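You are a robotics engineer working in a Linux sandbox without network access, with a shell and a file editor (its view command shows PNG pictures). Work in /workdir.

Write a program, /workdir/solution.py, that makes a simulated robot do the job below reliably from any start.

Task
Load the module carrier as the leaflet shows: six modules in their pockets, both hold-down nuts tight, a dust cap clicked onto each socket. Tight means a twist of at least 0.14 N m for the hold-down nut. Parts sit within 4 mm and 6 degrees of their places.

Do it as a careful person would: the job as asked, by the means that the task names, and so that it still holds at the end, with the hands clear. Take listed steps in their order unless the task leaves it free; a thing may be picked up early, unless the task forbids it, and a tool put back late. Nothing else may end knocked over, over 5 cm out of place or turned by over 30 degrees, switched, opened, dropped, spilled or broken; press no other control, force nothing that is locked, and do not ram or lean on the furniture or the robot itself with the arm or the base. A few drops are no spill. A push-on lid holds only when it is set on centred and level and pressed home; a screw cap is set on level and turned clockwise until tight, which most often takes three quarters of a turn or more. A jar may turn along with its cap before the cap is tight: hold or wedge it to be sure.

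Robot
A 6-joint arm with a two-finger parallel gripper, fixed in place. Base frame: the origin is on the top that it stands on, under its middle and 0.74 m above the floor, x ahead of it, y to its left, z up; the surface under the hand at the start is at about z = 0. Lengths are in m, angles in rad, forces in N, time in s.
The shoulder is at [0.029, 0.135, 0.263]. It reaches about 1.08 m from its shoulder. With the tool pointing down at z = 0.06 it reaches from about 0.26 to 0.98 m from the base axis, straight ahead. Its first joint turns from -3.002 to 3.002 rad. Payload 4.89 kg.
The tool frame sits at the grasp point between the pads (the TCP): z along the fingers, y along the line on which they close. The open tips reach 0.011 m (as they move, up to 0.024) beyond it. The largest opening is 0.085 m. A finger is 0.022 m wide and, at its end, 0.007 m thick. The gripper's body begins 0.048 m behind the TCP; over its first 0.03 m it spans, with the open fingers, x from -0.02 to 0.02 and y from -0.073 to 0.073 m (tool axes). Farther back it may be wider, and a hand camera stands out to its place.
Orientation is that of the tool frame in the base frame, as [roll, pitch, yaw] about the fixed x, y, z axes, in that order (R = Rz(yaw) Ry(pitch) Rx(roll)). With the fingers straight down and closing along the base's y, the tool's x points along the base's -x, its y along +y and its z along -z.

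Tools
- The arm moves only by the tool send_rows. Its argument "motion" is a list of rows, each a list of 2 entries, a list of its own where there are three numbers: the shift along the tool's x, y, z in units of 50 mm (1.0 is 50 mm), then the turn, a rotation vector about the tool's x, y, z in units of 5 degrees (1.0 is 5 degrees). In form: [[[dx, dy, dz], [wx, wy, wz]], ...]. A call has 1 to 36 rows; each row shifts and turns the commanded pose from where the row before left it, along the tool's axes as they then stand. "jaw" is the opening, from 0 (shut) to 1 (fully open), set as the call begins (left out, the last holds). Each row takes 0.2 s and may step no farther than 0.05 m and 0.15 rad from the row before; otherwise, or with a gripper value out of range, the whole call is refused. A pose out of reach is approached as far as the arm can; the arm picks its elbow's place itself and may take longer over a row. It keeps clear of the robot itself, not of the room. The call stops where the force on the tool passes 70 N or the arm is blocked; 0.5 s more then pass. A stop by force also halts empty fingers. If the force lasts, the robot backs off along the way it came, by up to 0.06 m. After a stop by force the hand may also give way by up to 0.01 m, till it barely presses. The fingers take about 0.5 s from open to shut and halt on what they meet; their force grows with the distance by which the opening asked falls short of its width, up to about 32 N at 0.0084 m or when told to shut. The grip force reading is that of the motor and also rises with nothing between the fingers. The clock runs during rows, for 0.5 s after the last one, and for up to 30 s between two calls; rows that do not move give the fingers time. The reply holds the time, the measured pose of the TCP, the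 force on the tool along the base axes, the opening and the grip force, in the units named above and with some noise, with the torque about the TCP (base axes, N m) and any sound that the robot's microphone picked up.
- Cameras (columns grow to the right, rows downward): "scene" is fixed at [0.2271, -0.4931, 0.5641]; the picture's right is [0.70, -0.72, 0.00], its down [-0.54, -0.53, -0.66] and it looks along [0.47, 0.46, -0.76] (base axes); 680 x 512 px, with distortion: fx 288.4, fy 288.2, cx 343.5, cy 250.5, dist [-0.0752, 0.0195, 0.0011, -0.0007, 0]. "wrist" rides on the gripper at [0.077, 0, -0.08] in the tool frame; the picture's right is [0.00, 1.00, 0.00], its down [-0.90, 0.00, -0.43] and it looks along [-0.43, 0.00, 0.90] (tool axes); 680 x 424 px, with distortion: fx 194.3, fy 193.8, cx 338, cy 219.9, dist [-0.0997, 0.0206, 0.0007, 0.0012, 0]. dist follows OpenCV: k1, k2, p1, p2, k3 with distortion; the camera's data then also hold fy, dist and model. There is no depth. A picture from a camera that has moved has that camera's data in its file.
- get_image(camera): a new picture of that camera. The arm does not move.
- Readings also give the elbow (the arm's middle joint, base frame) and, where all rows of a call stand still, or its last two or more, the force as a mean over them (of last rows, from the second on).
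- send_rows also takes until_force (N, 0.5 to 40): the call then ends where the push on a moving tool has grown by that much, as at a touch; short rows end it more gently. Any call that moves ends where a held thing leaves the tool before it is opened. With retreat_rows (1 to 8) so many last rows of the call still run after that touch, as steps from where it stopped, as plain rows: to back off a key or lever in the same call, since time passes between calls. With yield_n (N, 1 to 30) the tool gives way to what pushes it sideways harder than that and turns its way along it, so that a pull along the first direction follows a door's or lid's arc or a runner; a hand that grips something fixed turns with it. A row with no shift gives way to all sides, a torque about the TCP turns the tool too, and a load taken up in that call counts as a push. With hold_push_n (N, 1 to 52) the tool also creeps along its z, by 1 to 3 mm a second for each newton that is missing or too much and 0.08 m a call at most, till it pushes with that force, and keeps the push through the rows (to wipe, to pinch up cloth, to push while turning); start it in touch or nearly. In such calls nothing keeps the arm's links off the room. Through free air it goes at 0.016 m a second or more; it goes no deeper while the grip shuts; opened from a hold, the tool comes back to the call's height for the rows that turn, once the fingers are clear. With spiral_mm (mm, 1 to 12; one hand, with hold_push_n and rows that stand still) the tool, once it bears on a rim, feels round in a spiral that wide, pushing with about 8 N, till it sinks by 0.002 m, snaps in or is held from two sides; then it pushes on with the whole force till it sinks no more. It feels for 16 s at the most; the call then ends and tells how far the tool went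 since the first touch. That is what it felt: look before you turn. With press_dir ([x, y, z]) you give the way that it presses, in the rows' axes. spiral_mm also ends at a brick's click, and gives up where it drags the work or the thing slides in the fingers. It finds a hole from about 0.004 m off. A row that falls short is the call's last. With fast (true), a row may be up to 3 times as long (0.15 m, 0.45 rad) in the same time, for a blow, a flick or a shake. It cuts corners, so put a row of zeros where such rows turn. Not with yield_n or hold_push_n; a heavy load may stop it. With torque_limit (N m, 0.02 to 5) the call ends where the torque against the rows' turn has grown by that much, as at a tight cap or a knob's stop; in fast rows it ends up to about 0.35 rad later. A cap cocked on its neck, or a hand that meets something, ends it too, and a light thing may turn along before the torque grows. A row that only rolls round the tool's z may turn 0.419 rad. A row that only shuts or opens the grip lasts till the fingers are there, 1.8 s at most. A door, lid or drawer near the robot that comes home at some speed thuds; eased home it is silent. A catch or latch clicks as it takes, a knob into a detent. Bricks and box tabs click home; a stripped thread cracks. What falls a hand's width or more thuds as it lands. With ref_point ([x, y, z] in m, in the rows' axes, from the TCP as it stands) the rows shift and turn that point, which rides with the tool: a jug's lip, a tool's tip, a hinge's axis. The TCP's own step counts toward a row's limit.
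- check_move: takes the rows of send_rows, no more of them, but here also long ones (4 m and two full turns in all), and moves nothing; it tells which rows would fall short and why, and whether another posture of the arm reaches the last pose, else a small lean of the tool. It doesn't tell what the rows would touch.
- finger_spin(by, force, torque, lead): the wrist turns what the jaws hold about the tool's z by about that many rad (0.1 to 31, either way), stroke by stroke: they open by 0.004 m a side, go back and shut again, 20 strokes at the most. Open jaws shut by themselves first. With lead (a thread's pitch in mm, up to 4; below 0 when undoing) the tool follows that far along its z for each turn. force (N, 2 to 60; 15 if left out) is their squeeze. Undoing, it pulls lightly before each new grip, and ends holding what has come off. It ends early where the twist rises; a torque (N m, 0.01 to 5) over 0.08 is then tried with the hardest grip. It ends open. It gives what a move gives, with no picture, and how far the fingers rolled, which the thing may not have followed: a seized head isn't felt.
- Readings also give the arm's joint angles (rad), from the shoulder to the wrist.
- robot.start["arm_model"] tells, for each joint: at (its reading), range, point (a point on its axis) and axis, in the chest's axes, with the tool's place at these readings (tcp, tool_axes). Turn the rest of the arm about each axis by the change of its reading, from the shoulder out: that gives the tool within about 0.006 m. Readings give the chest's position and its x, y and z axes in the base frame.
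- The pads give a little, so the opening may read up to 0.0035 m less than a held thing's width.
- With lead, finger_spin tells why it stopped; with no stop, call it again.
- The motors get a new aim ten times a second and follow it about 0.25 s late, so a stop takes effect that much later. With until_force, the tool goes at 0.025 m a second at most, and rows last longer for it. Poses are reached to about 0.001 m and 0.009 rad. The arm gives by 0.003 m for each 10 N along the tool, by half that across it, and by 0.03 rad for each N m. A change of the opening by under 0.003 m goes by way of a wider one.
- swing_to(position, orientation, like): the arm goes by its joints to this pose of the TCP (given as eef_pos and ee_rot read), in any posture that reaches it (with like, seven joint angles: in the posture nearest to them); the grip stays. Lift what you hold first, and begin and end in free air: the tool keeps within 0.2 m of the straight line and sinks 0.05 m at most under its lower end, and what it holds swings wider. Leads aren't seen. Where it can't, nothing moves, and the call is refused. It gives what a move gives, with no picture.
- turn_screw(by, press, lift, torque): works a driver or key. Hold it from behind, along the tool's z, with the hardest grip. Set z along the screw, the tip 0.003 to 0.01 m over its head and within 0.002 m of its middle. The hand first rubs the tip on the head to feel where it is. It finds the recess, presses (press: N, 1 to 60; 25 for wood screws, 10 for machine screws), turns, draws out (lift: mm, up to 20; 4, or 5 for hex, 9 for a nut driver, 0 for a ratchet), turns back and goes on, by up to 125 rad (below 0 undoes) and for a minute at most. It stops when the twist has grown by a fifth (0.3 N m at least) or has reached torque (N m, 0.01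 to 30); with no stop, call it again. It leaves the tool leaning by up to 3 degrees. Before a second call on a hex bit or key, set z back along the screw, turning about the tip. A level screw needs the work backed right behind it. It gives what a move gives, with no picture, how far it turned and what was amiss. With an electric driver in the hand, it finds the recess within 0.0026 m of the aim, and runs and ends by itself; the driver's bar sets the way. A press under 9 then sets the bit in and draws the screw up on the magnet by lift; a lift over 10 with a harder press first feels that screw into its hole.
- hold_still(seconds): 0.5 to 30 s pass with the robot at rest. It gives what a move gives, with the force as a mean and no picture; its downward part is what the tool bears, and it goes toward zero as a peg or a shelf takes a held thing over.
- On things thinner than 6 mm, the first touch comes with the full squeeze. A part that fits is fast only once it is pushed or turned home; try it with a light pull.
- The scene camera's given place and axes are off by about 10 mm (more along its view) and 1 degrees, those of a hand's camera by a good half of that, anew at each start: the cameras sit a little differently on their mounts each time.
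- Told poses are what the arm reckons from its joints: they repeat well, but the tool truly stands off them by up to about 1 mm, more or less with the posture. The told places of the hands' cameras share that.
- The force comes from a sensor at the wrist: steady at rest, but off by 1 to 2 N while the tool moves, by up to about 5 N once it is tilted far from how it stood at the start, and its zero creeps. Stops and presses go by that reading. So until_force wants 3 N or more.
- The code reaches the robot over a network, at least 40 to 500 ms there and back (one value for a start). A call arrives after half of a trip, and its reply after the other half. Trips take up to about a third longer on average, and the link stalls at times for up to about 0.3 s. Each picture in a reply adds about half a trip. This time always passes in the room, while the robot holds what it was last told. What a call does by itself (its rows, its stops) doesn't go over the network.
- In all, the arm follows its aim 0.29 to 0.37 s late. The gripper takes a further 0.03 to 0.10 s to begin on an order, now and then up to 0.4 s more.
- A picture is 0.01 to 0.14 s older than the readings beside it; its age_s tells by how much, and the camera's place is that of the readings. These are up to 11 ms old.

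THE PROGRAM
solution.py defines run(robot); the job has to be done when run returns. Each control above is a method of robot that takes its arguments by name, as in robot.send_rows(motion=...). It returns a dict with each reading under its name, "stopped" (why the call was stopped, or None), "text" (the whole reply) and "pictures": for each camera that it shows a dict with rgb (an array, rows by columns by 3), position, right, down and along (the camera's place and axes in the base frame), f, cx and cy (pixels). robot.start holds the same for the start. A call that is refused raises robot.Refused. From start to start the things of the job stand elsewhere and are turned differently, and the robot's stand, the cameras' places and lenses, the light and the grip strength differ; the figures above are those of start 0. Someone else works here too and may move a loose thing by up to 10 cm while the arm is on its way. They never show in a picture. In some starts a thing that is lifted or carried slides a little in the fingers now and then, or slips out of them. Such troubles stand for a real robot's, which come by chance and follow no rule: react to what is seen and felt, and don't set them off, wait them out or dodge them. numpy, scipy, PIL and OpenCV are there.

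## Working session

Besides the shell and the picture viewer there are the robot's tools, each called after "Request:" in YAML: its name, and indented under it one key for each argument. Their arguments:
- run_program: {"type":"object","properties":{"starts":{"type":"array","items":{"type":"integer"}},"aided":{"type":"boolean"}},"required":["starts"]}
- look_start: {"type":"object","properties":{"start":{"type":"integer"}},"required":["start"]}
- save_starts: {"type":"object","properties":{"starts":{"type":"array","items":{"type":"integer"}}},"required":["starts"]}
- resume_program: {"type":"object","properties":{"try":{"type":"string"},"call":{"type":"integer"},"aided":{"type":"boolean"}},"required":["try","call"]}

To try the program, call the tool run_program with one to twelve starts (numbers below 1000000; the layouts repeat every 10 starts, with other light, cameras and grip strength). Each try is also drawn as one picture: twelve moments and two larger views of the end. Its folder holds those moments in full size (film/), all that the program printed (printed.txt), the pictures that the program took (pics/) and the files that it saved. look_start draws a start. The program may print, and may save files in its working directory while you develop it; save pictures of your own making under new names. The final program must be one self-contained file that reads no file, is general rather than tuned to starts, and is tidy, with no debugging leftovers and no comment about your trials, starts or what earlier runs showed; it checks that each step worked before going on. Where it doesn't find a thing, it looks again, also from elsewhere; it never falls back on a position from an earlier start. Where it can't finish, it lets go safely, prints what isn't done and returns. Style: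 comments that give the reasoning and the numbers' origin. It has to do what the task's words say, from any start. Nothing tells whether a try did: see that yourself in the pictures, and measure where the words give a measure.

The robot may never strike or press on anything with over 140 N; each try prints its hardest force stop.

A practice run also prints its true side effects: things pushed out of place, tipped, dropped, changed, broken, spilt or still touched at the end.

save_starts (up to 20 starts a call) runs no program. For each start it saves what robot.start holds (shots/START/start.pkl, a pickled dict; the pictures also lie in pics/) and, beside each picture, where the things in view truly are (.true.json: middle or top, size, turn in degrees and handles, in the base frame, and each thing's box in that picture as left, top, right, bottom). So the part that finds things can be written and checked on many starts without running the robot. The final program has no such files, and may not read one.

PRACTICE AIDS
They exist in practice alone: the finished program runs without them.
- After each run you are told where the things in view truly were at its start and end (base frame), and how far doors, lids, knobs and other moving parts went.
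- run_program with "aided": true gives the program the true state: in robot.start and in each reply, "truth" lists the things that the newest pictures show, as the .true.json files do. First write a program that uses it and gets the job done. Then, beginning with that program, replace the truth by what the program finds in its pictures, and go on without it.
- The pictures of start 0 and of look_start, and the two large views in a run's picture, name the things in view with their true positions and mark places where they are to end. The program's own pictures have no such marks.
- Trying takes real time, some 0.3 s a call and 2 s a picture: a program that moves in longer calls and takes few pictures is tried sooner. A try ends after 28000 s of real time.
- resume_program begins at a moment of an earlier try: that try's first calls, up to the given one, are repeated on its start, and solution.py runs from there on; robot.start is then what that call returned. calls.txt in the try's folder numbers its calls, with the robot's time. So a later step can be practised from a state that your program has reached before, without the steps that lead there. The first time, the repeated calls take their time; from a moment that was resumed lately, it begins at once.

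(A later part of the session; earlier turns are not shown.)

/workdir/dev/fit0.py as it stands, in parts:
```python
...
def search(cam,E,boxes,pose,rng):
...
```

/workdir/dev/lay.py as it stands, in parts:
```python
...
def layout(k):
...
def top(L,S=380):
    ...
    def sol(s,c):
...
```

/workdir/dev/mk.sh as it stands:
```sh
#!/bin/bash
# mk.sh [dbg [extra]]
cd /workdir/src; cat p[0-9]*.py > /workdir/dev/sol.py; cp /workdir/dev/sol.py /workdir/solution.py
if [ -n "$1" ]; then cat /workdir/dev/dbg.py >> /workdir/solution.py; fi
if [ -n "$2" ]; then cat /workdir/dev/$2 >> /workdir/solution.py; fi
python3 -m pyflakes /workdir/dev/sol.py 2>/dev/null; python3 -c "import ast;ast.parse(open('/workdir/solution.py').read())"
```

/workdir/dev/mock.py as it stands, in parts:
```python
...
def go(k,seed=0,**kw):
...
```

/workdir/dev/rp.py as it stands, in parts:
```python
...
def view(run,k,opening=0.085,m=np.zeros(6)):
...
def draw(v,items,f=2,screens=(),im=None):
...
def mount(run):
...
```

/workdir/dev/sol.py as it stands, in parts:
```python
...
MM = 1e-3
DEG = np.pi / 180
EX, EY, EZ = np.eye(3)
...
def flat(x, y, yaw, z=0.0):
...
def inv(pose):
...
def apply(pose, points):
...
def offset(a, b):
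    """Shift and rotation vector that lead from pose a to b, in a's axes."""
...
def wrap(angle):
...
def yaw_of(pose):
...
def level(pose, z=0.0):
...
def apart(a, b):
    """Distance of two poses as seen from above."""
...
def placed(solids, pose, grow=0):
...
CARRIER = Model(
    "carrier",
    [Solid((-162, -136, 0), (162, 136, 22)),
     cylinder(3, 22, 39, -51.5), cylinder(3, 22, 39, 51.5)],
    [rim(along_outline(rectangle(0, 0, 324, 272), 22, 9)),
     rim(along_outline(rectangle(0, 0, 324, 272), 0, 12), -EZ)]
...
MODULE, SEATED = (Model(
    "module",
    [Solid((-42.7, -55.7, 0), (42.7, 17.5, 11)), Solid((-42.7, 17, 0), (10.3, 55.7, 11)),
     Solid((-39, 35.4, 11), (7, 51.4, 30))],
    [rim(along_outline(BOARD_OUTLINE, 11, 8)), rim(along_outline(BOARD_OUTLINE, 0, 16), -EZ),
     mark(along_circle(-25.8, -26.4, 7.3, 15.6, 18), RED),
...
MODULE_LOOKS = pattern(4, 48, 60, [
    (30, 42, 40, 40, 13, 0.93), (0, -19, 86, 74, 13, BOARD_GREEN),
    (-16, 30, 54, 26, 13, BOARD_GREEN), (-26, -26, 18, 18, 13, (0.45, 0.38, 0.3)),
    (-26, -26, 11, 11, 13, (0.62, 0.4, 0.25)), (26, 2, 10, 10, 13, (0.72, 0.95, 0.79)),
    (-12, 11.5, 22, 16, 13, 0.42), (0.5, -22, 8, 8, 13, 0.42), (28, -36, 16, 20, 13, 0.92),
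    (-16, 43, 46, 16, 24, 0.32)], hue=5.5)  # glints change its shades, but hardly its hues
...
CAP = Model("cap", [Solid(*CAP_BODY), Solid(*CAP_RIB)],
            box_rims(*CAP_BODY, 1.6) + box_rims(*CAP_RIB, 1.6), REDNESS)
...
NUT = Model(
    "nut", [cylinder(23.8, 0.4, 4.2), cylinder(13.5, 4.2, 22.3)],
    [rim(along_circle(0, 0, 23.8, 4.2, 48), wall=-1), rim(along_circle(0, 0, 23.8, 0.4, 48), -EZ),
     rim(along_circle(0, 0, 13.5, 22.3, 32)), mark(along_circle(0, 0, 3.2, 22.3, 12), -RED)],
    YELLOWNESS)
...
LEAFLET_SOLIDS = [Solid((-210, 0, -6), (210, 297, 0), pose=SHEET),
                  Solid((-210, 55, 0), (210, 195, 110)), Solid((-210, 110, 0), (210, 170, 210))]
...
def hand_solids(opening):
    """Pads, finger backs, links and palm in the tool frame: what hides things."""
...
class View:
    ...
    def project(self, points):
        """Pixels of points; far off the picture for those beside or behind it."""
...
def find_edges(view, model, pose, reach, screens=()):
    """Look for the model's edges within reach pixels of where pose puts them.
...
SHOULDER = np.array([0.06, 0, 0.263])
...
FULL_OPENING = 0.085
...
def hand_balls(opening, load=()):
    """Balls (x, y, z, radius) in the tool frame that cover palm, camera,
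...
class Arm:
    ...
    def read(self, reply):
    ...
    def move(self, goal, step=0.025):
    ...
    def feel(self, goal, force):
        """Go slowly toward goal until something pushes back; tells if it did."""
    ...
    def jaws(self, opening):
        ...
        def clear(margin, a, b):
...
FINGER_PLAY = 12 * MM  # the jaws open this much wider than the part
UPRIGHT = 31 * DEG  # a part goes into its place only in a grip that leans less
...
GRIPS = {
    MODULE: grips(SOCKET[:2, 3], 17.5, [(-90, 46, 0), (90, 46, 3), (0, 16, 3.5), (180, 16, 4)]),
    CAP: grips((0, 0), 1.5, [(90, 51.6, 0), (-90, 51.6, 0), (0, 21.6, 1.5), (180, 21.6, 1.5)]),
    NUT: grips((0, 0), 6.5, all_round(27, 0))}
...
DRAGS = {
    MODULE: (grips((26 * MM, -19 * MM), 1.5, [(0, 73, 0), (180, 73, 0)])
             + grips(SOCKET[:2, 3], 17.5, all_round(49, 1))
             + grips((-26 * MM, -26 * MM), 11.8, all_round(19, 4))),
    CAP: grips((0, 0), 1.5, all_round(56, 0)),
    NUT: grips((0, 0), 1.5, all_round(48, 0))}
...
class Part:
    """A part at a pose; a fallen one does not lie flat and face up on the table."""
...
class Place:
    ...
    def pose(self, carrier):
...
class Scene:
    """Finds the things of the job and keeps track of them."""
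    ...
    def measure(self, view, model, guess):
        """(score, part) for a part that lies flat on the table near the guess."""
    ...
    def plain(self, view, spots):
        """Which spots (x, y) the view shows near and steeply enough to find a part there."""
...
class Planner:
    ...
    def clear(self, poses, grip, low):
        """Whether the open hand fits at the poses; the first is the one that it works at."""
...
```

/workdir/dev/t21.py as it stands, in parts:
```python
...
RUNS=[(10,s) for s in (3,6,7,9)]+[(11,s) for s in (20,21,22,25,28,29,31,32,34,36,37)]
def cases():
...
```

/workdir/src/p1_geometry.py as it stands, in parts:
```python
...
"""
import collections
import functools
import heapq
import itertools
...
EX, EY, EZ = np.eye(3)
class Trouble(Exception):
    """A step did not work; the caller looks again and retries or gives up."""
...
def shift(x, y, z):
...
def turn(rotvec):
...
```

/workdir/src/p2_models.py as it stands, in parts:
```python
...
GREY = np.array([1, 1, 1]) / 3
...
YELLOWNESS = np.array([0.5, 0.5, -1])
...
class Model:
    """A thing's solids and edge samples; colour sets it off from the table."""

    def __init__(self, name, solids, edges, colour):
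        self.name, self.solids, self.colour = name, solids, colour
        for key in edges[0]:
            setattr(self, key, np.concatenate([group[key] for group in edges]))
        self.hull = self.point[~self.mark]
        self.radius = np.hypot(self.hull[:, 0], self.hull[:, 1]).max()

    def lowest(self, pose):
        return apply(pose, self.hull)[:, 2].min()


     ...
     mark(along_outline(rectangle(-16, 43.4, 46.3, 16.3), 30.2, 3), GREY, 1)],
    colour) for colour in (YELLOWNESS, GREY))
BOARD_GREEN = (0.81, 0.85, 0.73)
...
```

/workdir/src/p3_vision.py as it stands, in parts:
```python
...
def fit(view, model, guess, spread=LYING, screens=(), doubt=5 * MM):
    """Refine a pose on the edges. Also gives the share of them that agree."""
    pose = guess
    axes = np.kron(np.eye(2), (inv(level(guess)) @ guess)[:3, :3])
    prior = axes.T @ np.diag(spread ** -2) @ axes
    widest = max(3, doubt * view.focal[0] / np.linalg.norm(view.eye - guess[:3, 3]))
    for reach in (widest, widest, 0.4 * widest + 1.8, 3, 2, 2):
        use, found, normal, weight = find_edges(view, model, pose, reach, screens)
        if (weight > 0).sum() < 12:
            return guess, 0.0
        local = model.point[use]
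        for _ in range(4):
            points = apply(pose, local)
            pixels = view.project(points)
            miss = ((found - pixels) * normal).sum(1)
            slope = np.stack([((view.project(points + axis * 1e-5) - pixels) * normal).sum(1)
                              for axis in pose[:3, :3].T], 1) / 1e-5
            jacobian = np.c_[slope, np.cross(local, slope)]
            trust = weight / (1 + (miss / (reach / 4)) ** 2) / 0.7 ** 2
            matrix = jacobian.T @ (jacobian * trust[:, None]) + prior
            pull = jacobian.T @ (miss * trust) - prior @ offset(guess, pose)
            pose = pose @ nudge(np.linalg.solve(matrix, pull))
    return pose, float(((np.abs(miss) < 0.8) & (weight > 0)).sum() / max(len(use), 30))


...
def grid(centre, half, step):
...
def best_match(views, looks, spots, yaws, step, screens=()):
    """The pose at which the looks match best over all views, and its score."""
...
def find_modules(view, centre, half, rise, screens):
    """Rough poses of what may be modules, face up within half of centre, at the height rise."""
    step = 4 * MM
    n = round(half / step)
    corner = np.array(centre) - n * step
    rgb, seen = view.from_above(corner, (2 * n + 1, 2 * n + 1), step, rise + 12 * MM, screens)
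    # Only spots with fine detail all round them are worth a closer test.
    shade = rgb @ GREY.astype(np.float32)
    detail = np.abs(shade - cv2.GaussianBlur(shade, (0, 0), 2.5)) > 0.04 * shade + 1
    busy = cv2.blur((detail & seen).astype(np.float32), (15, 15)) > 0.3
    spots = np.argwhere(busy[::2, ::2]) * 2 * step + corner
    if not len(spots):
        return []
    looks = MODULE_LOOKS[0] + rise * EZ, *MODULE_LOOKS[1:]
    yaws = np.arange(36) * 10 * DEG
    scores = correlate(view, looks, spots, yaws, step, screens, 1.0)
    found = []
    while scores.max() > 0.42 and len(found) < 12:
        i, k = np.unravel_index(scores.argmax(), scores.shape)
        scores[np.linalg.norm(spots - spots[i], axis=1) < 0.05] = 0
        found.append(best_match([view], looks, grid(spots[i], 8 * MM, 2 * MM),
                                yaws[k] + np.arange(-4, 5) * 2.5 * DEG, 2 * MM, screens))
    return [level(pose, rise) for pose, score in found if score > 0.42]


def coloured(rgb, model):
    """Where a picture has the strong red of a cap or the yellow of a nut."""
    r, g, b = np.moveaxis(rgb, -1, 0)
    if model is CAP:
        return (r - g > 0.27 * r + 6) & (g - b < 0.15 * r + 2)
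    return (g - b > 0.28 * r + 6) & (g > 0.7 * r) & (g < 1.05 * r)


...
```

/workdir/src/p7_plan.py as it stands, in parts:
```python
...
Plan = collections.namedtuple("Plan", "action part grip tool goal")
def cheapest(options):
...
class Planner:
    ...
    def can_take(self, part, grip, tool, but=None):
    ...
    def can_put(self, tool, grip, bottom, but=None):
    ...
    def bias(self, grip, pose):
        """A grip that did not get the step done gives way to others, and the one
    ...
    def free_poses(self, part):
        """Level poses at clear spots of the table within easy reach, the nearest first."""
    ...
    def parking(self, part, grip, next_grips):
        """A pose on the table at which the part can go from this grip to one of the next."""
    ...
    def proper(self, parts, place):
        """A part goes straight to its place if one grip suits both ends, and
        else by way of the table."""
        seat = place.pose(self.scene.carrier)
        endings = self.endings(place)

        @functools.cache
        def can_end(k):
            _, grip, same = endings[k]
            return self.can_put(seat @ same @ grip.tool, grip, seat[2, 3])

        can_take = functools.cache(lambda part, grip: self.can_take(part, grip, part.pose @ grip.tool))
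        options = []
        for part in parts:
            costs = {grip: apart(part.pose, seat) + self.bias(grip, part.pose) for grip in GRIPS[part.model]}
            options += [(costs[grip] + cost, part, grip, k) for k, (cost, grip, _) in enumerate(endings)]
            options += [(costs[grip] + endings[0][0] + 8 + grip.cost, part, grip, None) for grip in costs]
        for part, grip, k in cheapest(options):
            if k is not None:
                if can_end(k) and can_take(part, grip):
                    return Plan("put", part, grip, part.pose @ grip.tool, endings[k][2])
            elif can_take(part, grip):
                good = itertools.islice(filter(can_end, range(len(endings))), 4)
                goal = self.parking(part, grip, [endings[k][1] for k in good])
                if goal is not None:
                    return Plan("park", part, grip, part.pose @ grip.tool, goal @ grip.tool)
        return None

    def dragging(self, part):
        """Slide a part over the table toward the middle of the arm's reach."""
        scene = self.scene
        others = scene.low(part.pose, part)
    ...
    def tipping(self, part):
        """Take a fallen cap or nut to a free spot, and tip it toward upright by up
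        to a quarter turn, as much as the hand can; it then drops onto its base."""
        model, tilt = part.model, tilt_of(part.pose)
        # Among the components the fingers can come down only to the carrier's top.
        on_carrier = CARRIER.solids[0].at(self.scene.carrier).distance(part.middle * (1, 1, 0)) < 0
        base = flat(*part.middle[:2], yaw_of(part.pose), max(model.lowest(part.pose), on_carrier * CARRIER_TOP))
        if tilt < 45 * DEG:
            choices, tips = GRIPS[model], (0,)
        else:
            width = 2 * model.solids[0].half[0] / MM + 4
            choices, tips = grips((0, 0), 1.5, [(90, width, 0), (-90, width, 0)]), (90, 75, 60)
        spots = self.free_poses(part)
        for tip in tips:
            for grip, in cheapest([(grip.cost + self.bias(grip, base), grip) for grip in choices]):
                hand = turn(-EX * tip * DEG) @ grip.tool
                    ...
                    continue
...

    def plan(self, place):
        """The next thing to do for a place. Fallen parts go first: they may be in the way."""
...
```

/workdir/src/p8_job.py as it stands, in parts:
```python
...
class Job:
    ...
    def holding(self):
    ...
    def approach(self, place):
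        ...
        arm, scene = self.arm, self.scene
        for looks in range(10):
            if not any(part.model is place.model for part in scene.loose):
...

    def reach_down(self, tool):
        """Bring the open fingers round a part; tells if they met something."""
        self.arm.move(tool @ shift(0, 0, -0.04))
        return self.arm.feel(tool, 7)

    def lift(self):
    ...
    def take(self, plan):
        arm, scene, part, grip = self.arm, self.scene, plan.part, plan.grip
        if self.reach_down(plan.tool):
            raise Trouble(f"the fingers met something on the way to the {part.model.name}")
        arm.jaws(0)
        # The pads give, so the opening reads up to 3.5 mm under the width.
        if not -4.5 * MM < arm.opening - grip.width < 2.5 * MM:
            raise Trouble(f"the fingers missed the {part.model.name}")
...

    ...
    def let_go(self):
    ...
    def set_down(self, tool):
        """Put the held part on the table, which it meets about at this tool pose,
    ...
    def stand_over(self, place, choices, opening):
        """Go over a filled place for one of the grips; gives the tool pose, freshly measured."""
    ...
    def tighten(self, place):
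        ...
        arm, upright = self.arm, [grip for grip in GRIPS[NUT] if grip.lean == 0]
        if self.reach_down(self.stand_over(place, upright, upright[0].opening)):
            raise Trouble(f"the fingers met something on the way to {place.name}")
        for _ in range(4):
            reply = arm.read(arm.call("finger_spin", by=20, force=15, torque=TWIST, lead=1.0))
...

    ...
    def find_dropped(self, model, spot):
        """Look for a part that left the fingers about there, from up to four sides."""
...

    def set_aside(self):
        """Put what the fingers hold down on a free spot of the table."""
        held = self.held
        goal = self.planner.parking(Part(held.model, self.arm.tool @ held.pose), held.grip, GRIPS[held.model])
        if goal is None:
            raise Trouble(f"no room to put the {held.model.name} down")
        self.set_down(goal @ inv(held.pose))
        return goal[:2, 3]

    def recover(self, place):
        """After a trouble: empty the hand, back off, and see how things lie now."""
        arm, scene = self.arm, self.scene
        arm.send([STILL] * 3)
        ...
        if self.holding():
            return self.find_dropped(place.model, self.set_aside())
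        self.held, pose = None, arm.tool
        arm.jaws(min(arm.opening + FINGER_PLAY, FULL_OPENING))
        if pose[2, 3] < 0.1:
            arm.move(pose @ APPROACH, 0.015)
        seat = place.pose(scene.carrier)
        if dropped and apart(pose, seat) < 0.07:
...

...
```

```bash
cd /workdir; python3 - <<'E'
import re
p='src/p3_vision.py'; s=open(p).read()
old=s[s.index("    found = []\n    while scores.max() > 0.42"):s.index("def coloured(")]
new='''    found = []
    while scores.max() > 0.35 and len(found) < 20:
        i, k = np.unravel_index(scores.argmax(), scores.shape)
        found.append(best_match([view], looks, grid(spots[i], 8 * MM, 2 * MM),
                                yaws[k] + np.arange(-4, 5) * 2.5 * DEG, 2 * MM, screens))
        # Under a glint a wrong turn can match best, so nearly as good ones stay in the race.
        beaten = (np.abs(wrap(yaws - yaws[k])) < 25 * DEG) | (scores < 0.85 * scores[i, k])
        scores[beaten & (np.linalg.norm(spots - spots[i], axis=1) < 0.05)[:, None]] = 0
    return [level(pose, rise) for pose, score in found if score > 0.35]


'''
s=s.replace(old,new); open(p,'w').write(s)
E
dev/mk.sh; cd dev; time python3 t21.py
cat > t22.py <<'E'
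from t21 import *
from sol import Scene
sc=Scene(None); n=0; T=[]
for kind,run,k,op,m,mods,leaf,c in cases():
    if kind!='survey': continue
    v=view(run,k,op,m); sc.leaflet=leaf; L=layout(run[1]%10)
    centre=apply(v.tool,EZ*.2)[:2]
    t=time.time(); C=find_modules(v,centre,.45,0,leaf); R=[sc.measure(v,MODULE,g) for g in C]; T.append((len(C),time.time()-t))
    for s,p in R:
        d=min(apart(p.pose,q)+.05*abs(wrap(yaw_of(p.pose)-yaw_of(q))) for q in mods)
        if d>.02 and s>.33 and np.linalg.norm(p.middle-v.eye)<.6: print('false',run,k,'%.2f'%s,p.pose[:2,3],'d %.3f'%d, 'dist %.2f'%np.linalg.norm(p.middle-v.eye))
print(np.percentile(T,[10,50,90,100],axis=0))
E
time python3 t22.py
```

```text
miss near (11, 37) 39 fit 0.90 fine 0.39 coarse 0.39 false 0.37 d 0.19
250 250 [[0.54 0.39 0.39 0.33 0.  ]
 [0.62 0.46 0.43 0.36 1.  ]
 [0.69 0.51 0.5  0.37 1.  ]
 [0.84 0.61 0.6  0.42 1.  ]] 0.996
false (10, 3) 5 0.34 [ 0.38 -0.51] d 0.080 dist 0.29
false (10, 3) 8 0.58 [ 0.57 -0.04] d 0.110 dist 0.39
false (10, 3) 10 0.37 [ 0.57 -0.75] d 0.129 dist 0.30
false (10, 3) 11 0.38 [0.15 0.13] d 0.166 dist 0.35
false (10, 6) 5 0.36 [0.8  0.64] d 0.132 dist 0.53
false (10, 6) 5 0.35 [0.56 0.05] d 0.120 dist 0.31
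false (10, 6) 5 0.35 [0.56 0.47] d 0.124 dist 0.42
false (10, 7) 6 0.36 [ 0.48 -0.43] d 0.263 dist 0.42
false (10, 7) 10 0.34 [0.4  0.11] d 0.124 dist 0.31
false (10, 7) 10 0.34 [ 0.38 -0.15] d 0.114 dist 0.40
false (11, 20) 5 0.36 [0.41 0.13] d 0.137 dist 0.38
false (11, 22) 5 0.47 [ 0.66 -0.3 ] d 0.187 dist 0.29
false (11, 22) 10 0.41 [0.39 0.34] d 0.116 dist 0.31
false (11, 25) 12 0.34 [ 0.26 -0.21] d 0.123 dist 0.41
false (11, 28) 8 0.38 [0.58 0.04] d 0.220 dist 0.37
false (11, 28) 8 0.33 [0.57 0.07] d 0.179 dist 0.39
false (11, 28) 11 0.36 [0.54 0.01] d 0.118 dist 0.56
false (11, 28) 11 0.38 [0.55 0.03] d 0.123 dist 0.56
false (11, 29) 5 0.44 [ 0.23 -0.1 ] d 0.078 dist 0.40
false (11, 31) 10 0.34 [0.23 0.01] d 0.104 dist 0.50
false (11, 32) 5 0.36 [0.38 0.02] d 0.226 dist 0.33
false (11, 32) 8 0.33 [0.38 0.03] d 0.222 dist 0.32
false (11, 32) 11 0.34 [ 0.7 -0.3] d 0.115 dist 0.38
false (11, 34) 6 0.36 [0.42 0.33] d 0.048 dist 0.43
false (11, 34) 10 0.41 [0.04 0.14] d 0.157 dist 0.33
false (11, 36) 5 0.33 [0.8  0.64] d 0.132 dist 0.54
false (11, 36) 5 0.34 [0.56 0.05] d 0.120 dist 0.31
false (11, 36) 10 0.58 [0.84 0.68] d 0.024 dist 0.40
false (11, 36) 10 0.36 [0.94 0.42] d 0.182 dist 0.47
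[[ 3.    1.14]
 [ 8.    1.83]
 [14.    2.98]
 [20.    3.82]]
real	1m42.769s
user	1m42.386s
sys	0m0.119s

real	3m28.207s
user	3m24.178s
sys	0m3.075s
```

```bash
cd /workdir/dev; cat > t23.py <<'E'
from t21 import *
from sol import Scene
sc=Scene(None); ims=[]
for run,k,xy in (((10,3),8,(.57,-.04)),((11,22),5,(.66,-.3)),((11,29),5,(.23,-.1)),((11,36),10,(.84,.68))):
    L=layout(run[1]%10); leaf=placed(LEAFLET_SOLIDS,L['leaflet']); sc.leaflet=leaf
    v=view(run,k,.085,mount(run)); centre=apply(v.tool,EZ*.2)[:2]
    print(run,sum(m is MODULE for m,p in L['parts']),'noleaf' in L)
    R=[sc.measure(v,MODULE,g) for g in find_modules(v,centre,.45,0,leaf)]
    s,p=max([r for r in R if np.linalg.norm(r[1].pose[:2,3]-xy)<.015],key=lambda r:r[0])
    im=draw(v,[(MODULE,p.pose)],3); c=(v.project(p.middle)*3).astype(int)
    im=np.pad(im,((250,250),(250,250),(0,0))); ims.append(im[c[1]+50:c[1]+450,c[0]+50:c[0]+450].copy())
    print(s,best_match([v],MODULE_LOOKS,grid(p.pose[:2,3],4*MM,2*MM),yaw_of(p.pose)+np.arange(-2,3)*2.5*DEG,2*MM,leaf)[1])
G(ims,4,'/workdir/pics/a.png')
E
python3 t23.py
```

```text
(10, 3) 6 False
0.5769230769230769 0.36025384068489075
(11, 22) 6 True
0.47058823529411764 0.3846149742603302
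(11, 29) 6 False
0.4411764705882353 0.39640483260154724
(11, 36) 6 True
0.8857142857142857 0.4873081147670746
```

View /workdir/pics/a.png

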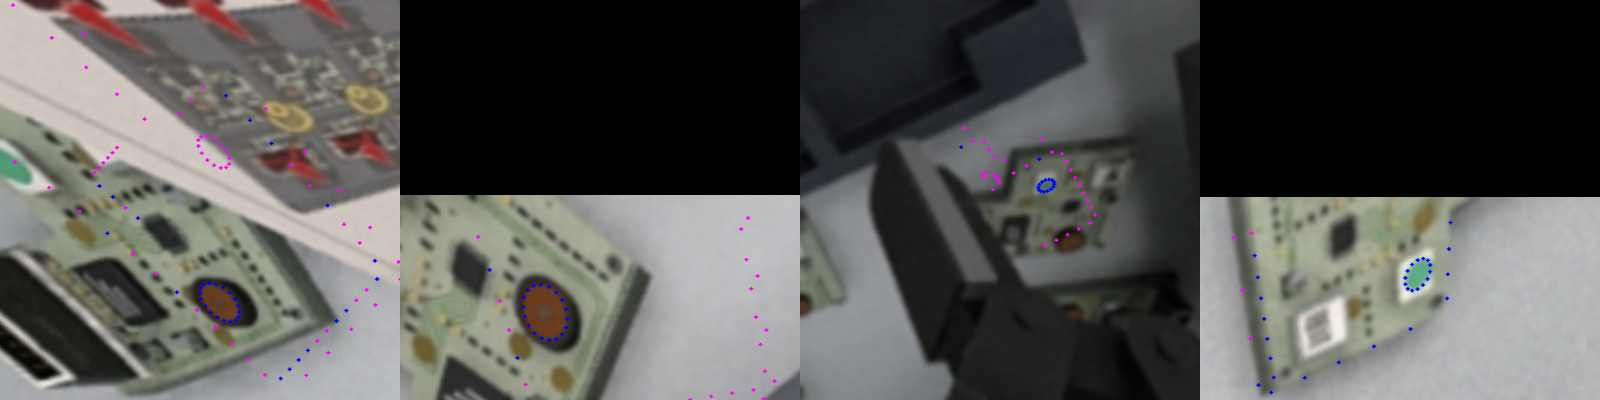

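```bash
cd /workdir/dev; cat > t24.py <<'E'
from t21 import *
from sol import Scene
sc=Scene(None); N={'survey':[],'near':[]}
for kind,run,k,op,m,mods,leaf,c in cases():
    v=view(run,k,op,m); sc.leaflet=leaf
    for p in mods:
        if kind=='survey' and not sc.plain(v,p[:2,3])[0]: continue
        N[kind].append(len(find_edges(v,MODULE,p,2,leaf)[0]))
for k in N: print(k,np.percentile(N[k],[0,2,10,50,100]))
print(len(MODULE.point),len(CAP.point),len(NUT.point),len(CARRIER.point))
# held
for g in GRIPS[MODULE]+DRAGS[MODULE]:
    if abs(g.lean)<UPRIGHT and round(g.lean/DEG) in (0,30,-30) and g in GRIPS[MODULE]:
        v=view((11,25),15,g.width); v.screens=placed(hand_solids(g.width),v.tool)
        print(round(g.width*1e3),round(g.lean/DEG),len(find_edges(v,MODULE,v.tool@inv(g.tool),2)[0]),end=' | ')
E
python3 t24.py
```

```text
survey [ 82.   117.64 126.   141.   158.  ]
near [ 97.   101.28 126.   136.   151.  ]
202 292 140 388
46 0 135 | 46 30 124 | 46 -30 140 | 46 0 107 | 46 30 53 | 46 -30 100 | 16 0 116 | 16 30 101 | 16 -30 133 | 16 0 101 | 16 30 85 | 16 -30 122 | 
```

```bash
cd /workdir; python3 - <<'E'
def sub(p,a,b):
    s=open(p).read(); assert s.count(a)==1,(p,a,s.count(a)); open(p,'w').write(s.replace(a,b))
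sub('src/p2_models.py','''    """A thing's solids and edge samples; colour sets it off from the table."""

    def __init__(self, name, solids, edges, colour):
        self.name, self.solids, self.colour = name, solids, colour
''','''    """A thing's solids and edge samples. colour sets it off from the table;
    a fit counts in full only if enough of the samples are in view."""

    def __init__(self, name, solids, edges, colour, enough=30):
        self.name, self.solids, self.colour, self.enough = name, solids, colour, enough
''')
sub('src/p2_models.py',"    colour) for colour in (YELLOWNESS, GREY))","    colour, enough=70) for colour in (YELLOWNESS, GREY))")
sub('src/p3_vision.py',"/ max(len(use), 30))","/ max(len(use), model.enough))")
E
dev/mk.sh; grep -n "fallen\|FALLEN" runs/011_start29/log.txt | head; grep -n -B3 -A25 "plan tip" runs/011_start29/log.txt | cut -c1-200 | head -70
```

```text
180:242  733 p70 notice ccccc FALLEN (0.1843 -0.6316 0.0126 y146.5 t129.9)err [-3.2 -1.7 -3.3] yaw 0.5 truetilt 130 
184:244  741 p71 notice ccccc FALLEN (0.1874 -0.6305 0.0173 y146.0 t130.4)err [-0.1 -0.7  1.4] yaw 0.0 truetilt 130 
187:255  764 p72 notice cccccc FALLEN (0.1448 -0.6813 0.0185 y145.9 t130.1)err [ 0.4 -0.5  2.6] yaw -0.1 truetilt 130 FALLEN (0.0251 -0.6541 -0.0044 y96.9 t0.1)err [-2.9  1.9 -4.7] yaw -0.1 truetilt 0 FALLEN (0.1843 -0.7929 0.0147 y86.7 t179.6)err [-0.6  9.1 -7. ] yaw -0.3 truetilt 0 [2.2s]
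191:257  768 p73 notice ccccc FALLEN (0.1448 -0.6812 0.0181 y146.2 t130.4)err [ 0.3 -0.4  2.2] yaw 0.2 truetilt 130 [2.1s]
180-242  733 p70 notice ccccc FALLEN (0.1843 -0.6316 0.0126 y146.5 t129.9)err [-3.2 -1.7 -3.3] yaw 0.5 truetilt 130 
181-242  733 p70 find_dropped dust c(0.192 -0.623 0.009 y-34.0 t130) 
182-242  733 p70 recover dust c(0.192 -0.623 0.009 y-34.0 t130) 
183:242  733 p70 plan tip cap (0.1843 -0.6316 0.0126 y146.5 t129.9) w55 lean30 h-90 goal (0.1717 -0.6387 0.0566 y-123.5 t120.0) err [-3.2 -1.7 -3.3] yaw 0.5 truetilt 130 
184-244  741 p71 notice ccccc FALLEN (0.1874 -0.6305 0.0173 y146.0 t130.4)err [-0.1 -0.7  1.4] yaw 0.0 truetilt 130 
185:244  741 p71 plan tip cap (0.1874 -0.6305 0.0173 y146.0 t130.4) w55 lean30 h-90 goal (0.1715 -0.6386 0.0566 y-124.0 t120.0) err [-0.1 -0.7  1.4] yaw 0.0 truetilt 130 
186-253  761 p71 set_down dust c(0.192 -0.623 0.009 y-34.0 t130) 
187-255  764 p72 notice cccccc FALLEN (0.1448 -0.6813 0.0185 y145.9 t130.1)err [ 0.4 -0.5  2.6] yaw -0.1 truetilt 130 FALLEN (0.0251 -0.6541 -0.0044 y96.9 t0.1)err [-2.9  1.9 -4.7] yaw -0.1 truetilt 0
188-255  764 p72 find_dropped dust c(0.149 -0.674 0.009 y-34.0 t130) [2.2s]
189-255  764 p72 rearrange dust c(0.149 -0.674 0.009 y-34.0 t130) [2.3s]
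190:255  764 p72 plan tip cap (0.1448 -0.6813 0.0185 y145.9 t130.1) w55 lean30 h-90 goal (0.1232 -0.6890 0.0566 y-154.1 t120.0) err [ 0.4 -0.5  2.6] yaw -0.1 truetilt 130 
191-257  768 p73 notice ccccc FALLEN (0.1448 -0.6812 0.0181 y146.2 t130.4)err [ 0.3 -0.4  2.2] yaw 0.2 truetilt 130 [2.1s]
192:257  768 p73 plan tip cap (0.1448 -0.6812 0.0181 y146.2 t130.4) w55 lean30 h-90 goal (0.1233 -0.6891 0.0566 y-153.8 t120.0) err [ 0.3 -0.4  2.2] yaw 0.2 truetilt 130 
193-266  789 p73 set_down dust c(0.149 -0.674 0.009 y-34.0 t130) 
194-268  793 p74 notice ccccc [2.4s]
195-268  793 p74 find_dropped  [2.5s]
196-268  793 p74 rearrange  [2.5s]
197-268  793 p74 plan put cap (0.1210 -0.6855 0.0000 y109.3 t0.0) w52 lean0 h-90  err [ 0.  -0.5 -0.3] yaw -0.7 truetilt 0 
198-270  798 p75 notice ccccc [2.2s]
199-270  798 p75 plan put cap (0.1210 -0.6857 0.0000 y109.4 t0.0) w52 lean0 h-90  err [ 0.  -0.7 -0.3] yaw -0.6 truetilt 0 
200-275  808 p76 take held-nominal [-0.   0.6  0.1 -0.1 -0.4 -0.1] 0.98 op 0.0517 
201-277  812 p77 check_hold ['0.98', '0.98'] held-nominal [-0.   0.6  0.1 -0.1 -0.4 -0.1] err [-0.  -0.9  0.3] yaw -0.4 truetilt 0 
202-277  812 p77 track_carrier (0.3057 -0.3384 0.0008 y-87.5 t0.1) 0.99 
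203-277  812 p77 seated module 2 True [ 0.8  1.1 -0.5 -0.  -0.  -0.4] 0.98 err [ 0.8 -0.3  0.1] yaw -0.9 truetilt 0 
204-279  814 p78 check_hold ['0.98', '0.98'] held-nominal [-0.   0.6  0.1 -0.1 -0.4 -0.1] err [-0.1 -0.2  0.6] yaw 0.1 truetilt 0 
205-279  814 p78 track_carrier (0.3059 -0.3382 0.0008 y-87.5 t0.1) 0.98 
206-279  814 p78 seated module 2 True [ 0.1  0.  -0.8 -0.  -0.1  0.2] 0.99 err [ 1.1 -0.3 -0.6] yaw -0.7 truetilt 0 
207-281  817 p78    stop stopped in row 4: the force on the tool changed by as much a snap [-0.2, -0.1, 0.8]
208-281  817 p78 lower short 0.6 xy [ 0.2  0.1  0.6  0.   0.  -0.2] 
209-282  818 p78    stop stopped in row 3: the force on the tool changed by as much a  [-0.3, -0.2, 0.6]
210-285  822 p79 track_carrier (0.3057 -0.3385 0.0003 y-87.6 t0.1) 0.99 
211-285  822 p79 seated module 2 True [ 0.1 -0.1  1.4 -0.   0.  -0.2] 1.00 err [ 0.8 -0.6  0.3] yaw -0.0 truetilt 0 
212-285  822 p79 seated cap 2 True [ 0.  -0.2  0.   0.  -0.   0.2] 1.00 err [-0.5 -1.1 -0.2] yaw 0.2 truetilt 0 
213-285  822 p79 step ======== cap 2 fastened True [11.3s]
214-285  822 p79 plan put cap (0.1845 -0.8024 0.0000 y87.2 t0.0) w52 lean0 h-90  err [-0.5 -0.4 -0.3] yaw 0.2 truetilt 0 
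215-287  827 p80 notice cccc 
216-287  827 p80 plan put cap (0.1850 -0.8026 0.0000 y87.0 t0.0) w52 lean0 h-90  err [ 0.  -0.6 -0.3] yaw -0.0 truetilt 0 
217-292  835 p81 take held-nominal [-0.1  0.6 -0.7  0.1 -0.  -0.1] 1.00 op 0.0517 
```

```bash
cd /workdir; cat > dev/ed.py <<'E'
def sub(p,a,b):
    p='/workdir/src/'+p; s=open(p).read(); assert s.count(a)==1,(p,a,s.count(a)); open(p,'w').write(s.replace(a,b))
def between(p,a,b,new):
    p='/workdir/src/'+p; s=open(p).read(); assert s.count(a)==1,(p,a,s.count(a)); i=s.index(a); j=s.index(b,i) if b else len(s); open(p,'w').write(s[:i]+new+s[j:])
E
cd dev; python3 - <<'E'
from ed import *
between('p7_plan.py',"        spots = self.free_poses(part)\n        for tip in tips:","    def plan(self",'''        options = []
        for tip, grip in itertools.product(tips, choices):
            hand = turn(-EX * tip * DEG) @ grip.tool
            balls = hand_balls(grip.opening, apply(inv(base @ grip.tool) @ part.pose, model.hull))
            lowest = (apply(hand, balls[:, :3])[:, 2] - balls[:, 3]).min()
            hand = shift(0, 0, 4 * MM - lowest) @ hand
            if hand[2, 2] < -0.45:
                # The lower the hand lets go, the less the part tumbles.
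                cost = hand[2, 3] / (4 * MM) - tip / 5 + grip.cost / 2 + self.bias(grip, base)
                options.append((cost, grip, hand))
        spots = self.free_poses(part)
        for grip, hand in cheapest(options):
            if self.can_take(part, grip, base @ grip.tool):
                for spot in spots:
                    if self.can_put(spot @ hand, grip, 0.02, part):
                        return Plan("tip", part, grip, base @ grip.tool, spot @ hand)
        return None

''')
sub('p1_geometry.py',"import collections\n","import collections\nimport contextlib\n")
sub('p8_job.py',"for looks in range(10):","for looks in range(7):")
sub('p8_job.py','''        """Bring the open fingers round a part; tells if they met something."""
        self.arm.move(tool @ shift(0, 0, -0.04))
        return self.arm.feel(tool, 7)
''','''        """Bring the open fingers round a part."""
        self.arm.move(tool @ shift(0, 0, -0.04))
        if self.arm.feel(tool, 7):
            raise Trouble("the fingers met something on their way down")
''')
sub('p8_job.py','''        if self.reach_down(plan.tool):
            raise Trouble(f"the fingers met something on the way to the {part.model.name}")
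        arm.jaws(0)
        # The pads give''','''        self.reach_down(plan.tool)
        arm.jaws(0)
        # The pads give''')
sub('p8_job.py','''        if self.reach_down(plan.tool):
            if plan.action == "park":
                raise Trouble(f"the fingers met something on the way to the {part.model.name}")
            arm.move(arm.tool @ shift(0, 0, -0.7 * MM))
''','''        self.reach_down(plan.tool)
''')
sub('p8_job.py','''        if self.reach_down(self.stand_over(place, upright, upright[0].opening)):
            raise Trouble(f"the fingers met something on the way to {place.name}")
''','''        self.reach_down(self.stand_over(place, upright, upright[0].opening))
''')
between('p8_job.py',"    def set_aside(self):","    def recover(",'''    def set_aside(self):
        """Put what the fingers hold down on a free spot of the table, or failing that right below."""
        arm, held = self.arm, self.held
        goal = self.planner.parking(Part(held.model, arm.tool @ held.pose), held.grip, GRIPS[held.model])
        if goal is not None:
            with contextlib.suppress(Trouble):
                self.set_down(goal @ inv(held.pose))
        if self.holding():
            arm.feel(shift(0, 0, -arm.tool[2, 3]) @ arm.tool, 4)
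            self.let_go()

''')
sub('p8_job.py','''            return self.find_dropped(place.model, self.set_aside())
        self.held, pose = None, arm.tool
        arm.jaws(min(arm.opening + FINGER_PLAY, FULL_OPENING))
        if pose[2, 3] < 0.1:
''','''            self.set_aside()
        self.held, pose = None, arm.tool
        arm.jaws(min(arm.opening + FINGER_PLAY, FULL_OPENING))
        if pose[2, 3] < 0.08:
''')
sub('p8_job.py','''            try:
                self.set_aside()
            except Trouble:
                arm.feel(shift(0, 0, -arm.tool[2, 3]) @ arm.tool, 4)
                self.let_go()
''','''            self.set_aside()
''')
E
cd ..; dev/mk.sh; cd dev; (python3 mock.py 0 0 0 1 2 3 4 > /tmp/m0.txt 2>&1 &) ; python3 mock.py 0 0 5 6 7 8 9; sleep 20; cat /tmp/m0.txt
```

```text
The carrier is loaded.
## 5 5 14 clock 872 pics 106 cpu 11 put:m8 put:m-15 put:m-22 put:c8 put:c-8 put:c-15
The carrier is loaded.
## 6 6 14 clock 877 pics 106 cpu 33 put:m-8 park:m38 drag:m30 put:m-30 put:n15 put:c8
The carrier is loaded.
## 7 7 14 clock 866 pics 94 cpu 11 put:m-8 put:m8 park:m60 put:c-8
The carrier is loaded.
## 8 8 14 clock 796 pics 89 cpu 13 put:m22 put:n8
The carrier is loaded.
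## 9 9 14 clock 912 pics 108 cpu 150 put:m15 park:m60 put:c8
The carrier is loaded.
## 0 0 14 clock 801 pics 90 cpu 6 put:m-30
The carrier is loaded.
## 1 1 14 clock 789 pics 90 cpu 7 put:m-15 put:m22
The carrier is loaded.
## 2 2 14 clock 800 pics 89 cpu 7 put:m15 put:m30 put:c15
The carrier is loaded.
## 3 3 14 clock 834 pics 91 cpu 12 put:m22 park:m22 put:m-8 put:c-8
The carrier is loaded.
## 4 4 14 clock 810 pics 94 cpu 8 put:m8 put:m-8 put:m22 put:n15 put:c-8
```

```bash
cd /workdir/dev; (python3 mock.py 0.03 0.002 10 11 12 13 14 15 16 17 18 20 21 22 23 > /tmp/m1.txt 2>&1 &) ; cat > t25.py <<'E'
from mock import *
import mock
_fw=sol.find_way
def fw(start,goal,back,clear):
    t=time.time(); r=_fw(start,goal,back,clear); t=time.time()-t
    if t>1: print('way %.1f'%t, clear.args, None if r is None else len(r), np.round(start,2),np.round(goal,2),flush=True)
    return r
sol.find_way=fw
go(9,9)
E
python3 t25.py; cat /tmp/m1.txt
```

```text
way 6.1 (np.float64(0.012),) None [-1.75  0.69  0.23 -0.    1.57 -0.36] [-2.62  0.33  0.22  0.34  1.63 -0.17]
way 6.5 (np.float64(0.01),) None [-1.75  0.69  0.23 -0.    1.57 -0.36] [-2.62  0.33  0.22  0.34  1.63 -0.17]
way 6.8 (np.float64(0.008),) None [-1.75  0.69  0.23 -0.    1.57 -0.36] [-2.62  0.33  0.22  0.34  1.63 -0.17]
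way 6.8 (np.float64(0.005),) None [-1.75  0.69  0.23 -0.    1.57 -0.36] [-2.62  0.33  0.22  0.34  1.63 -0.17]
way 6.6 (np.float64(0.003),) None [-1.75  0.69  0.23 -0.    1.57 -0.36] [-2.62  0.33  0.22  0.34  1.63 -0.17]
way 6.1 (np.float64(0.012),) None [-1.75  0.69  0.23 -0.    1.57 -0.36] [-2.66  0.36  0.18  0.69  1.71 -0.17]
way 6.1 (np.float64(0.01),) None [-1.75  0.69  0.23 -0.    1.57 -0.36] [-2.66  0.36  0.18  0.69  1.71 -0.17]
way 6.1 (np.float64(0.008),) None [-1.75  0.69  0.23 -0.    1.57 -0.36] [-2.66  0.36  0.18  0.69  1.71 -0.17]
way 5.9 (np.float64(0.005),) None [-1.75  0.69  0.23 -0.    1.57 -0.36] [-2.66  0.36  0.18  0.69  1.71 -0.17]
way 6.1 (np.float64(0.003),) None [-1.75  0.69  0.23 -0.    1.57 -0.36] [-2.66  0.36  0.18  0.69  1.71 -0.17]
way 6.9 (np.float64(0.012),) None [ 0.38  0.23  0.18  0.67  1.77 -0.25] [-2.62  0.35  0.22  0.34  1.63 -0.16]
way 7.0 (np.float64(0.01),) None [ 0.38  0.23  0.18  0.67  1.77 -0.25] [-2.62  0.35  0.22  0.34  1.63 -0.16]
way 7.0 (np.float64(0.008),) None [ 0.38  0.23  0.18  0.67  1.77 -0.25] [-2.62  0.35  0.22  0.34  1.63 -0.16]
way 6.4 (np.float64(0.005),) None [ 0.38  0.23  0.18  0.67  1.77 -0.25] [-2.62  0.35  0.22  0.34  1.63 -0.16]
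way 6.4 (np.float64(0.003),) None [ 0.38  0.23  0.18  0.67  1.77 -0.25] [-2.62  0.35  0.22  0.34  1.63 -0.16]
way 5.8 (np.float64(0.012),) None [ 0.38  0.23  0.18  0.67  1.77 -0.25] [2.78 0.23 0.18 0.67 1.36 0.26]
way 6.0 (np.float64(0.01),) None [ 0.38  0.23  0.18  0.67  1.77 -0.25] [2.78 0.23 0.18 0.67 1.36 0.26]
way 5.9 (np.float64(0.008),) None [ 0.38  0.23  0.18  0.67  1.77 -0.25] [2.78 0.23 0.18 0.67 1.36 0.26]
way 5.9 (np.float64(0.005),) None [ 0.38  0.23  0.18  0.67  1.77 -0.25] [2.78 0.23 0.18 0.67 1.36 0.26]
way 5.8 (np.float64(0.003),) None [ 0.38  0.23  0.18  0.67  1.77 -0.25] [2.78 0.23 0.18 0.67 1.36 0.26]
way 1.3 (np.float64(0.012),) 3 [ 0.14  0.23  0.14  0.95  1.74 -0.12] [-1.43  0.82  0.23  0.    1.57 -0.03]
way 6.1 (np.float64(0.012),) 4 [-0.32  0.35  0.11  0.    1.57  2.22] [-1.55  0.47  0.11 -0.    1.57  1.54]
way 1.5 (np.float64(0.012),) 4 [-0.91  0.19  0.07  0.23  1.69 -0.48] [-1.74  0.33  0.11  0.06  1.32  1.34]
The carrier is loaded.
## 9 9 14 clock 912 pics 108 cpu 145 put:m15 park:m60 put:c8
cap 3: a move ended early (left)
cap 5: a move ended early (left)
The carrier is loaded.
## 0 10 14 clock 857 pics 99 cpu 8 put:m-30 move cap drop cap
The carrier is loaded.
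## 1 11 14 clock 790 pics 90 cpu 7 move module put:m-15 put:m22
nut 2: a move ended early (left)
The carrier is loaded.
## 2 12 14 clock 818 pics 92 cpu 8 put:m15 put:m30 drop nut put:c15
module 3: a move ended early (left)
module 5: a move ended early (left)
cap 1: a move ended early (left)
cap 6: no cap can be gripped
cap 6: no cap can be gripped
cap 6: no cap can be gripped
cap 6: no cap can be gripped
cap 6: no cap can be gripped
cap 6: no cap can be gripped
cap 6: no cap can be gripped
cap 6: no cap can be gripped
Stopped, as cap 6 was given up. Not done: cap 6.
## 3 13 14 clock 873 pics 101 cpu 26 move module drop module put:m-8 put:m22 put:m8 park:m22 drop cap
The carrier is loaded.
## 4 14 14 clock 870 pics 107 cpu 10 put:m8 put:m-8 move module put:n15 move cap put:c-8
The carrier is loaded.
## 5 15 14 clock 888 pics 111 cpu 11 move cap move module put:m8 put:m-15 put:m-22 put:c-8 drag:c-15
cap 4: a move ended early (left)
The carrier is loaded.
## 6 16 14 clock 910 pics 112 cpu 34 move module put:m-8 park:m38 drag:m30 put:m-30 put:n15 move cap drop cap put:c8
nut 1: the nut does not show between the fingers
nut 2: a move ended early (left)
cap 1: a move ended early (left)
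cap 3: a move ended early (left)
The carrier is loaded.
## 7 17 14 clock 930 pics 109 cpu 12 move module put:m-8 put:m8 park:m60 move nut drop nut put:c-8 drop cap move cap
module 3: the fingers missed the module
cap 1: a move ended early (left)
The carrier is loaded.
## 8 18 14 clock 832 pics 95 cpu 14 move module put:m22 put:n8 drop cap
nut 2: a move ended early (left)
The carrier is loaded.
## 0 20 14 clock 817 pics 93 cpu 7 put:m-30 drop nut
```

```bash
cd /workdir/dev; cat > t26.py <<'E'
from mock import *
import mock,sys
seed=int(sys.argv[1])
_p=Planner.plan
def plan(self,place):
    try: return _p(self,place)
    except Trouble:
        R=mock.R
        for p in self.scene.loose: print(p.model.name,p.pose[:2,3],yaw_of(p.pose)/DEG, 'r',np.linalg.norm(p.pose[:2,3]-SHOULDER[:2]))
        L=dict(R.L,parts=[(t.model,t.pose) for t in R.things]); G([top(L,700)],1,'/workdir/pics/a.png')
        import pickle; pickle.dump((self.scene.carrier,[(p.model.name,p.pose) for p in self.scene.loose],R.L['leaflet']),open('/tmp/stuck.pkl','wb'))
        raise SystemExit
Planner.plan=plan
go(seed%10,seed,pmove=.03,pdrop=.002)
E
python3 t26.py 13; tail -8 /tmp/m1.txt
```

```text
module 3: a move ended early (left)
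module 5: a move ended early (left)
cap 1: a move ended early (left)
cap [ 0.5  -0.15] -94.31505984056331 r 0.4654186178349869
module 1: a move ended early (left)
cap 5: the cap slipped out of the fingers
The carrier is loaded.
## 1 21 14 clock 844 pics 100 cpu 8 drop module put:m8 move module put:m-8 put:m-15 put:m22 drop cap HIT module 765 HIT module 766
The carrier is loaded.
## 2 22 14 clock 803 pics 90 cpu 7 put:m15 put:m30 move cap put:c15
The carrier is loaded.
## 3 23 14 clock 837 pics 92 cpu 13 move module put:m22 park:m22 put:m-8 put:c-8
```

View /workdir/pics/a.png

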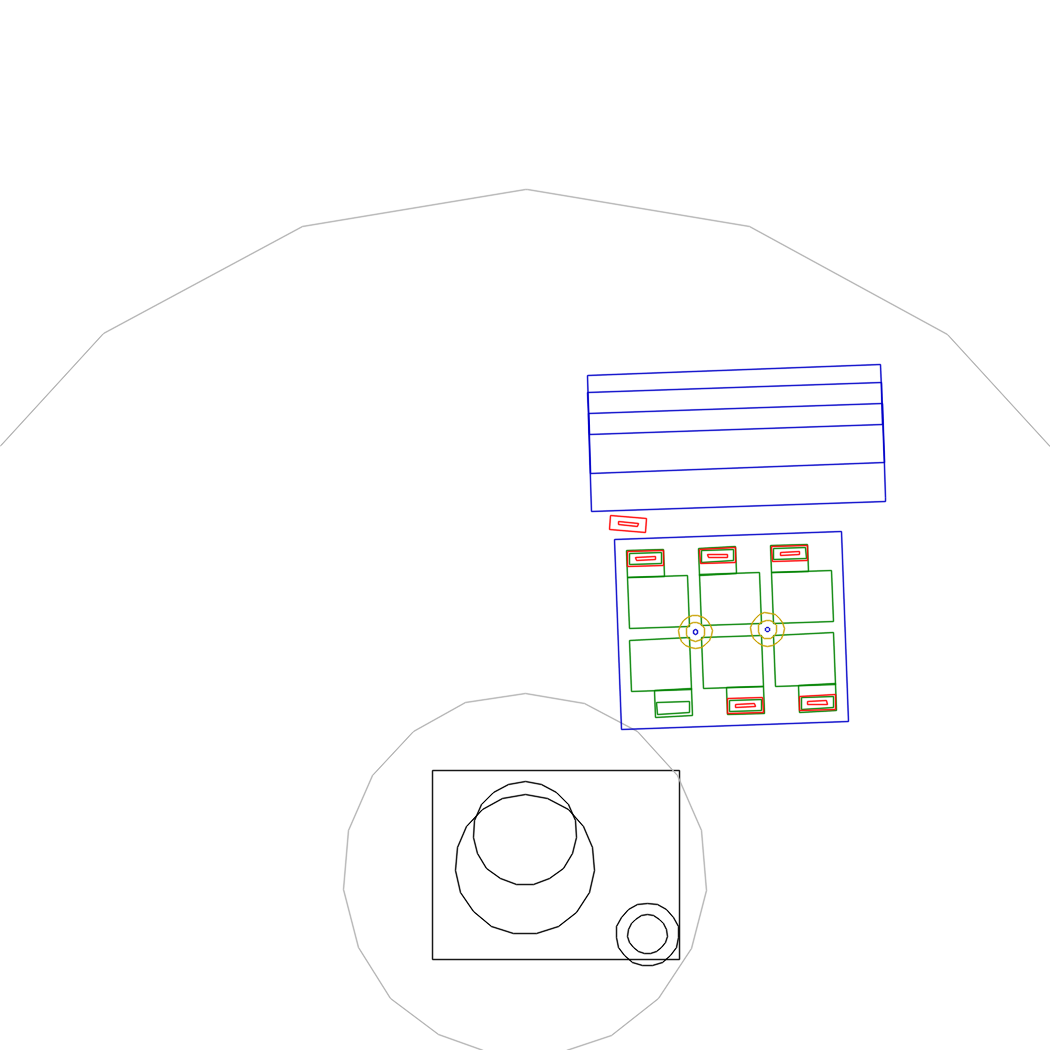

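```bash
cd /workdir/dev; cat > t27.py <<'E'
from t21 import *
for run in RUNS:
    L=layout(run[1]%10); l=[l for l in open('../runs/%03d_start%d/log.txt'%run) if 'stand_leaflet' in l][-1]
    x,y,yw=map(float,re.search(r'\((\S+) (\S+) \S+ y(\S+)',l).groups())
    p=flat(x,y,yw*DEG)@shift(0,-.0965,0)
    print(run,'noleaf' in L,O(offset(L['leaflet'],p)), 'rel carrier',O(offset(p,L['carrier'])))
E
python3 t27.py
```

```text
(10, 3) False [-5.5   1.27  0.    0.    0.   -0.5 ] rel carrier [  -9.5  -178.45    0.      0.      0.      0.5 ]
(10, 6) True [-6.14 -6.5   0.    0.    0.   -1.  ] rel carrier [  22.9  -158.13    0.      0.      0.      1.  ]
(10, 7) True [  7.43 -82.53   0.     0.     0.    -5.5 ] rel carrier [  48.59 -269.05    0.      0.      0.     95.5 ]
(10, 9) False [-5.38  4.71  0.    0.    0.    0.5 ] rel carrier [  53.3  -171.59    0.      0.      0.      1.5 ]
(11, 20) False [-2.38  5.69  0.    0.    0.   -1.5 ] rel carrier [  20.99 -170.33    0.      0.      0.      1.5 ]
(11, 21) True [35.37 27.17  0.    0.    0.   -1.5 ] rel carrier [ -16.34 -192.67    0.      0.      0.      1.5 ]
(11, 22) True [38.75 39.29  0.    0.    0.    4.5 ] rel carrier [ -40.7  -201.71    0.      0.      0.     -4.5 ]
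(11, 25) False [-4.8  1.3  0.   0.   0.   0. ] rel carrier [   7.8 -206.8    0.     0.     0.     6. ]
(11, 28) False [ 0.97  6.33  0.    0.    0.   -1.  ] rel carrier [  35.64 -361.      0.      0.      0.     91.  ]
(11, 29) False [-0.57  4.83  0.    0.    0.    0.5 ] rel carrier [  48.5  -171.66    0.      0.      0.      1.5 ]
(11, 31) True [35.64 26.15  0.    0.    0.    0.  ] rel carrier [ -21.64 -191.15    0.      0.      0.      0.  ]
(11, 32) True [42.03 37.8   0.    0.    0.    3.  ] rel carrier [ -38.61 -201.05    0.      0.      0.     -3.  ]
(11, 34) False [-7.81  7.12  0.    0.    0.   -2.  ] rel carrier [ -27.49 -188.24    0.      0.      0.      0.  ]
(11, 36) True [-12.55  -3.39   0.     0.     0.    -1.  ] rel carrier [  29.36 -161.12    0.      0.      0.      1.  ]
(11, 37) True [  6.01 -84.57   0.     0.     0.    -4.  ] rel carrier [  42.8 -268.1    0.     0.     0.    94. ]
```

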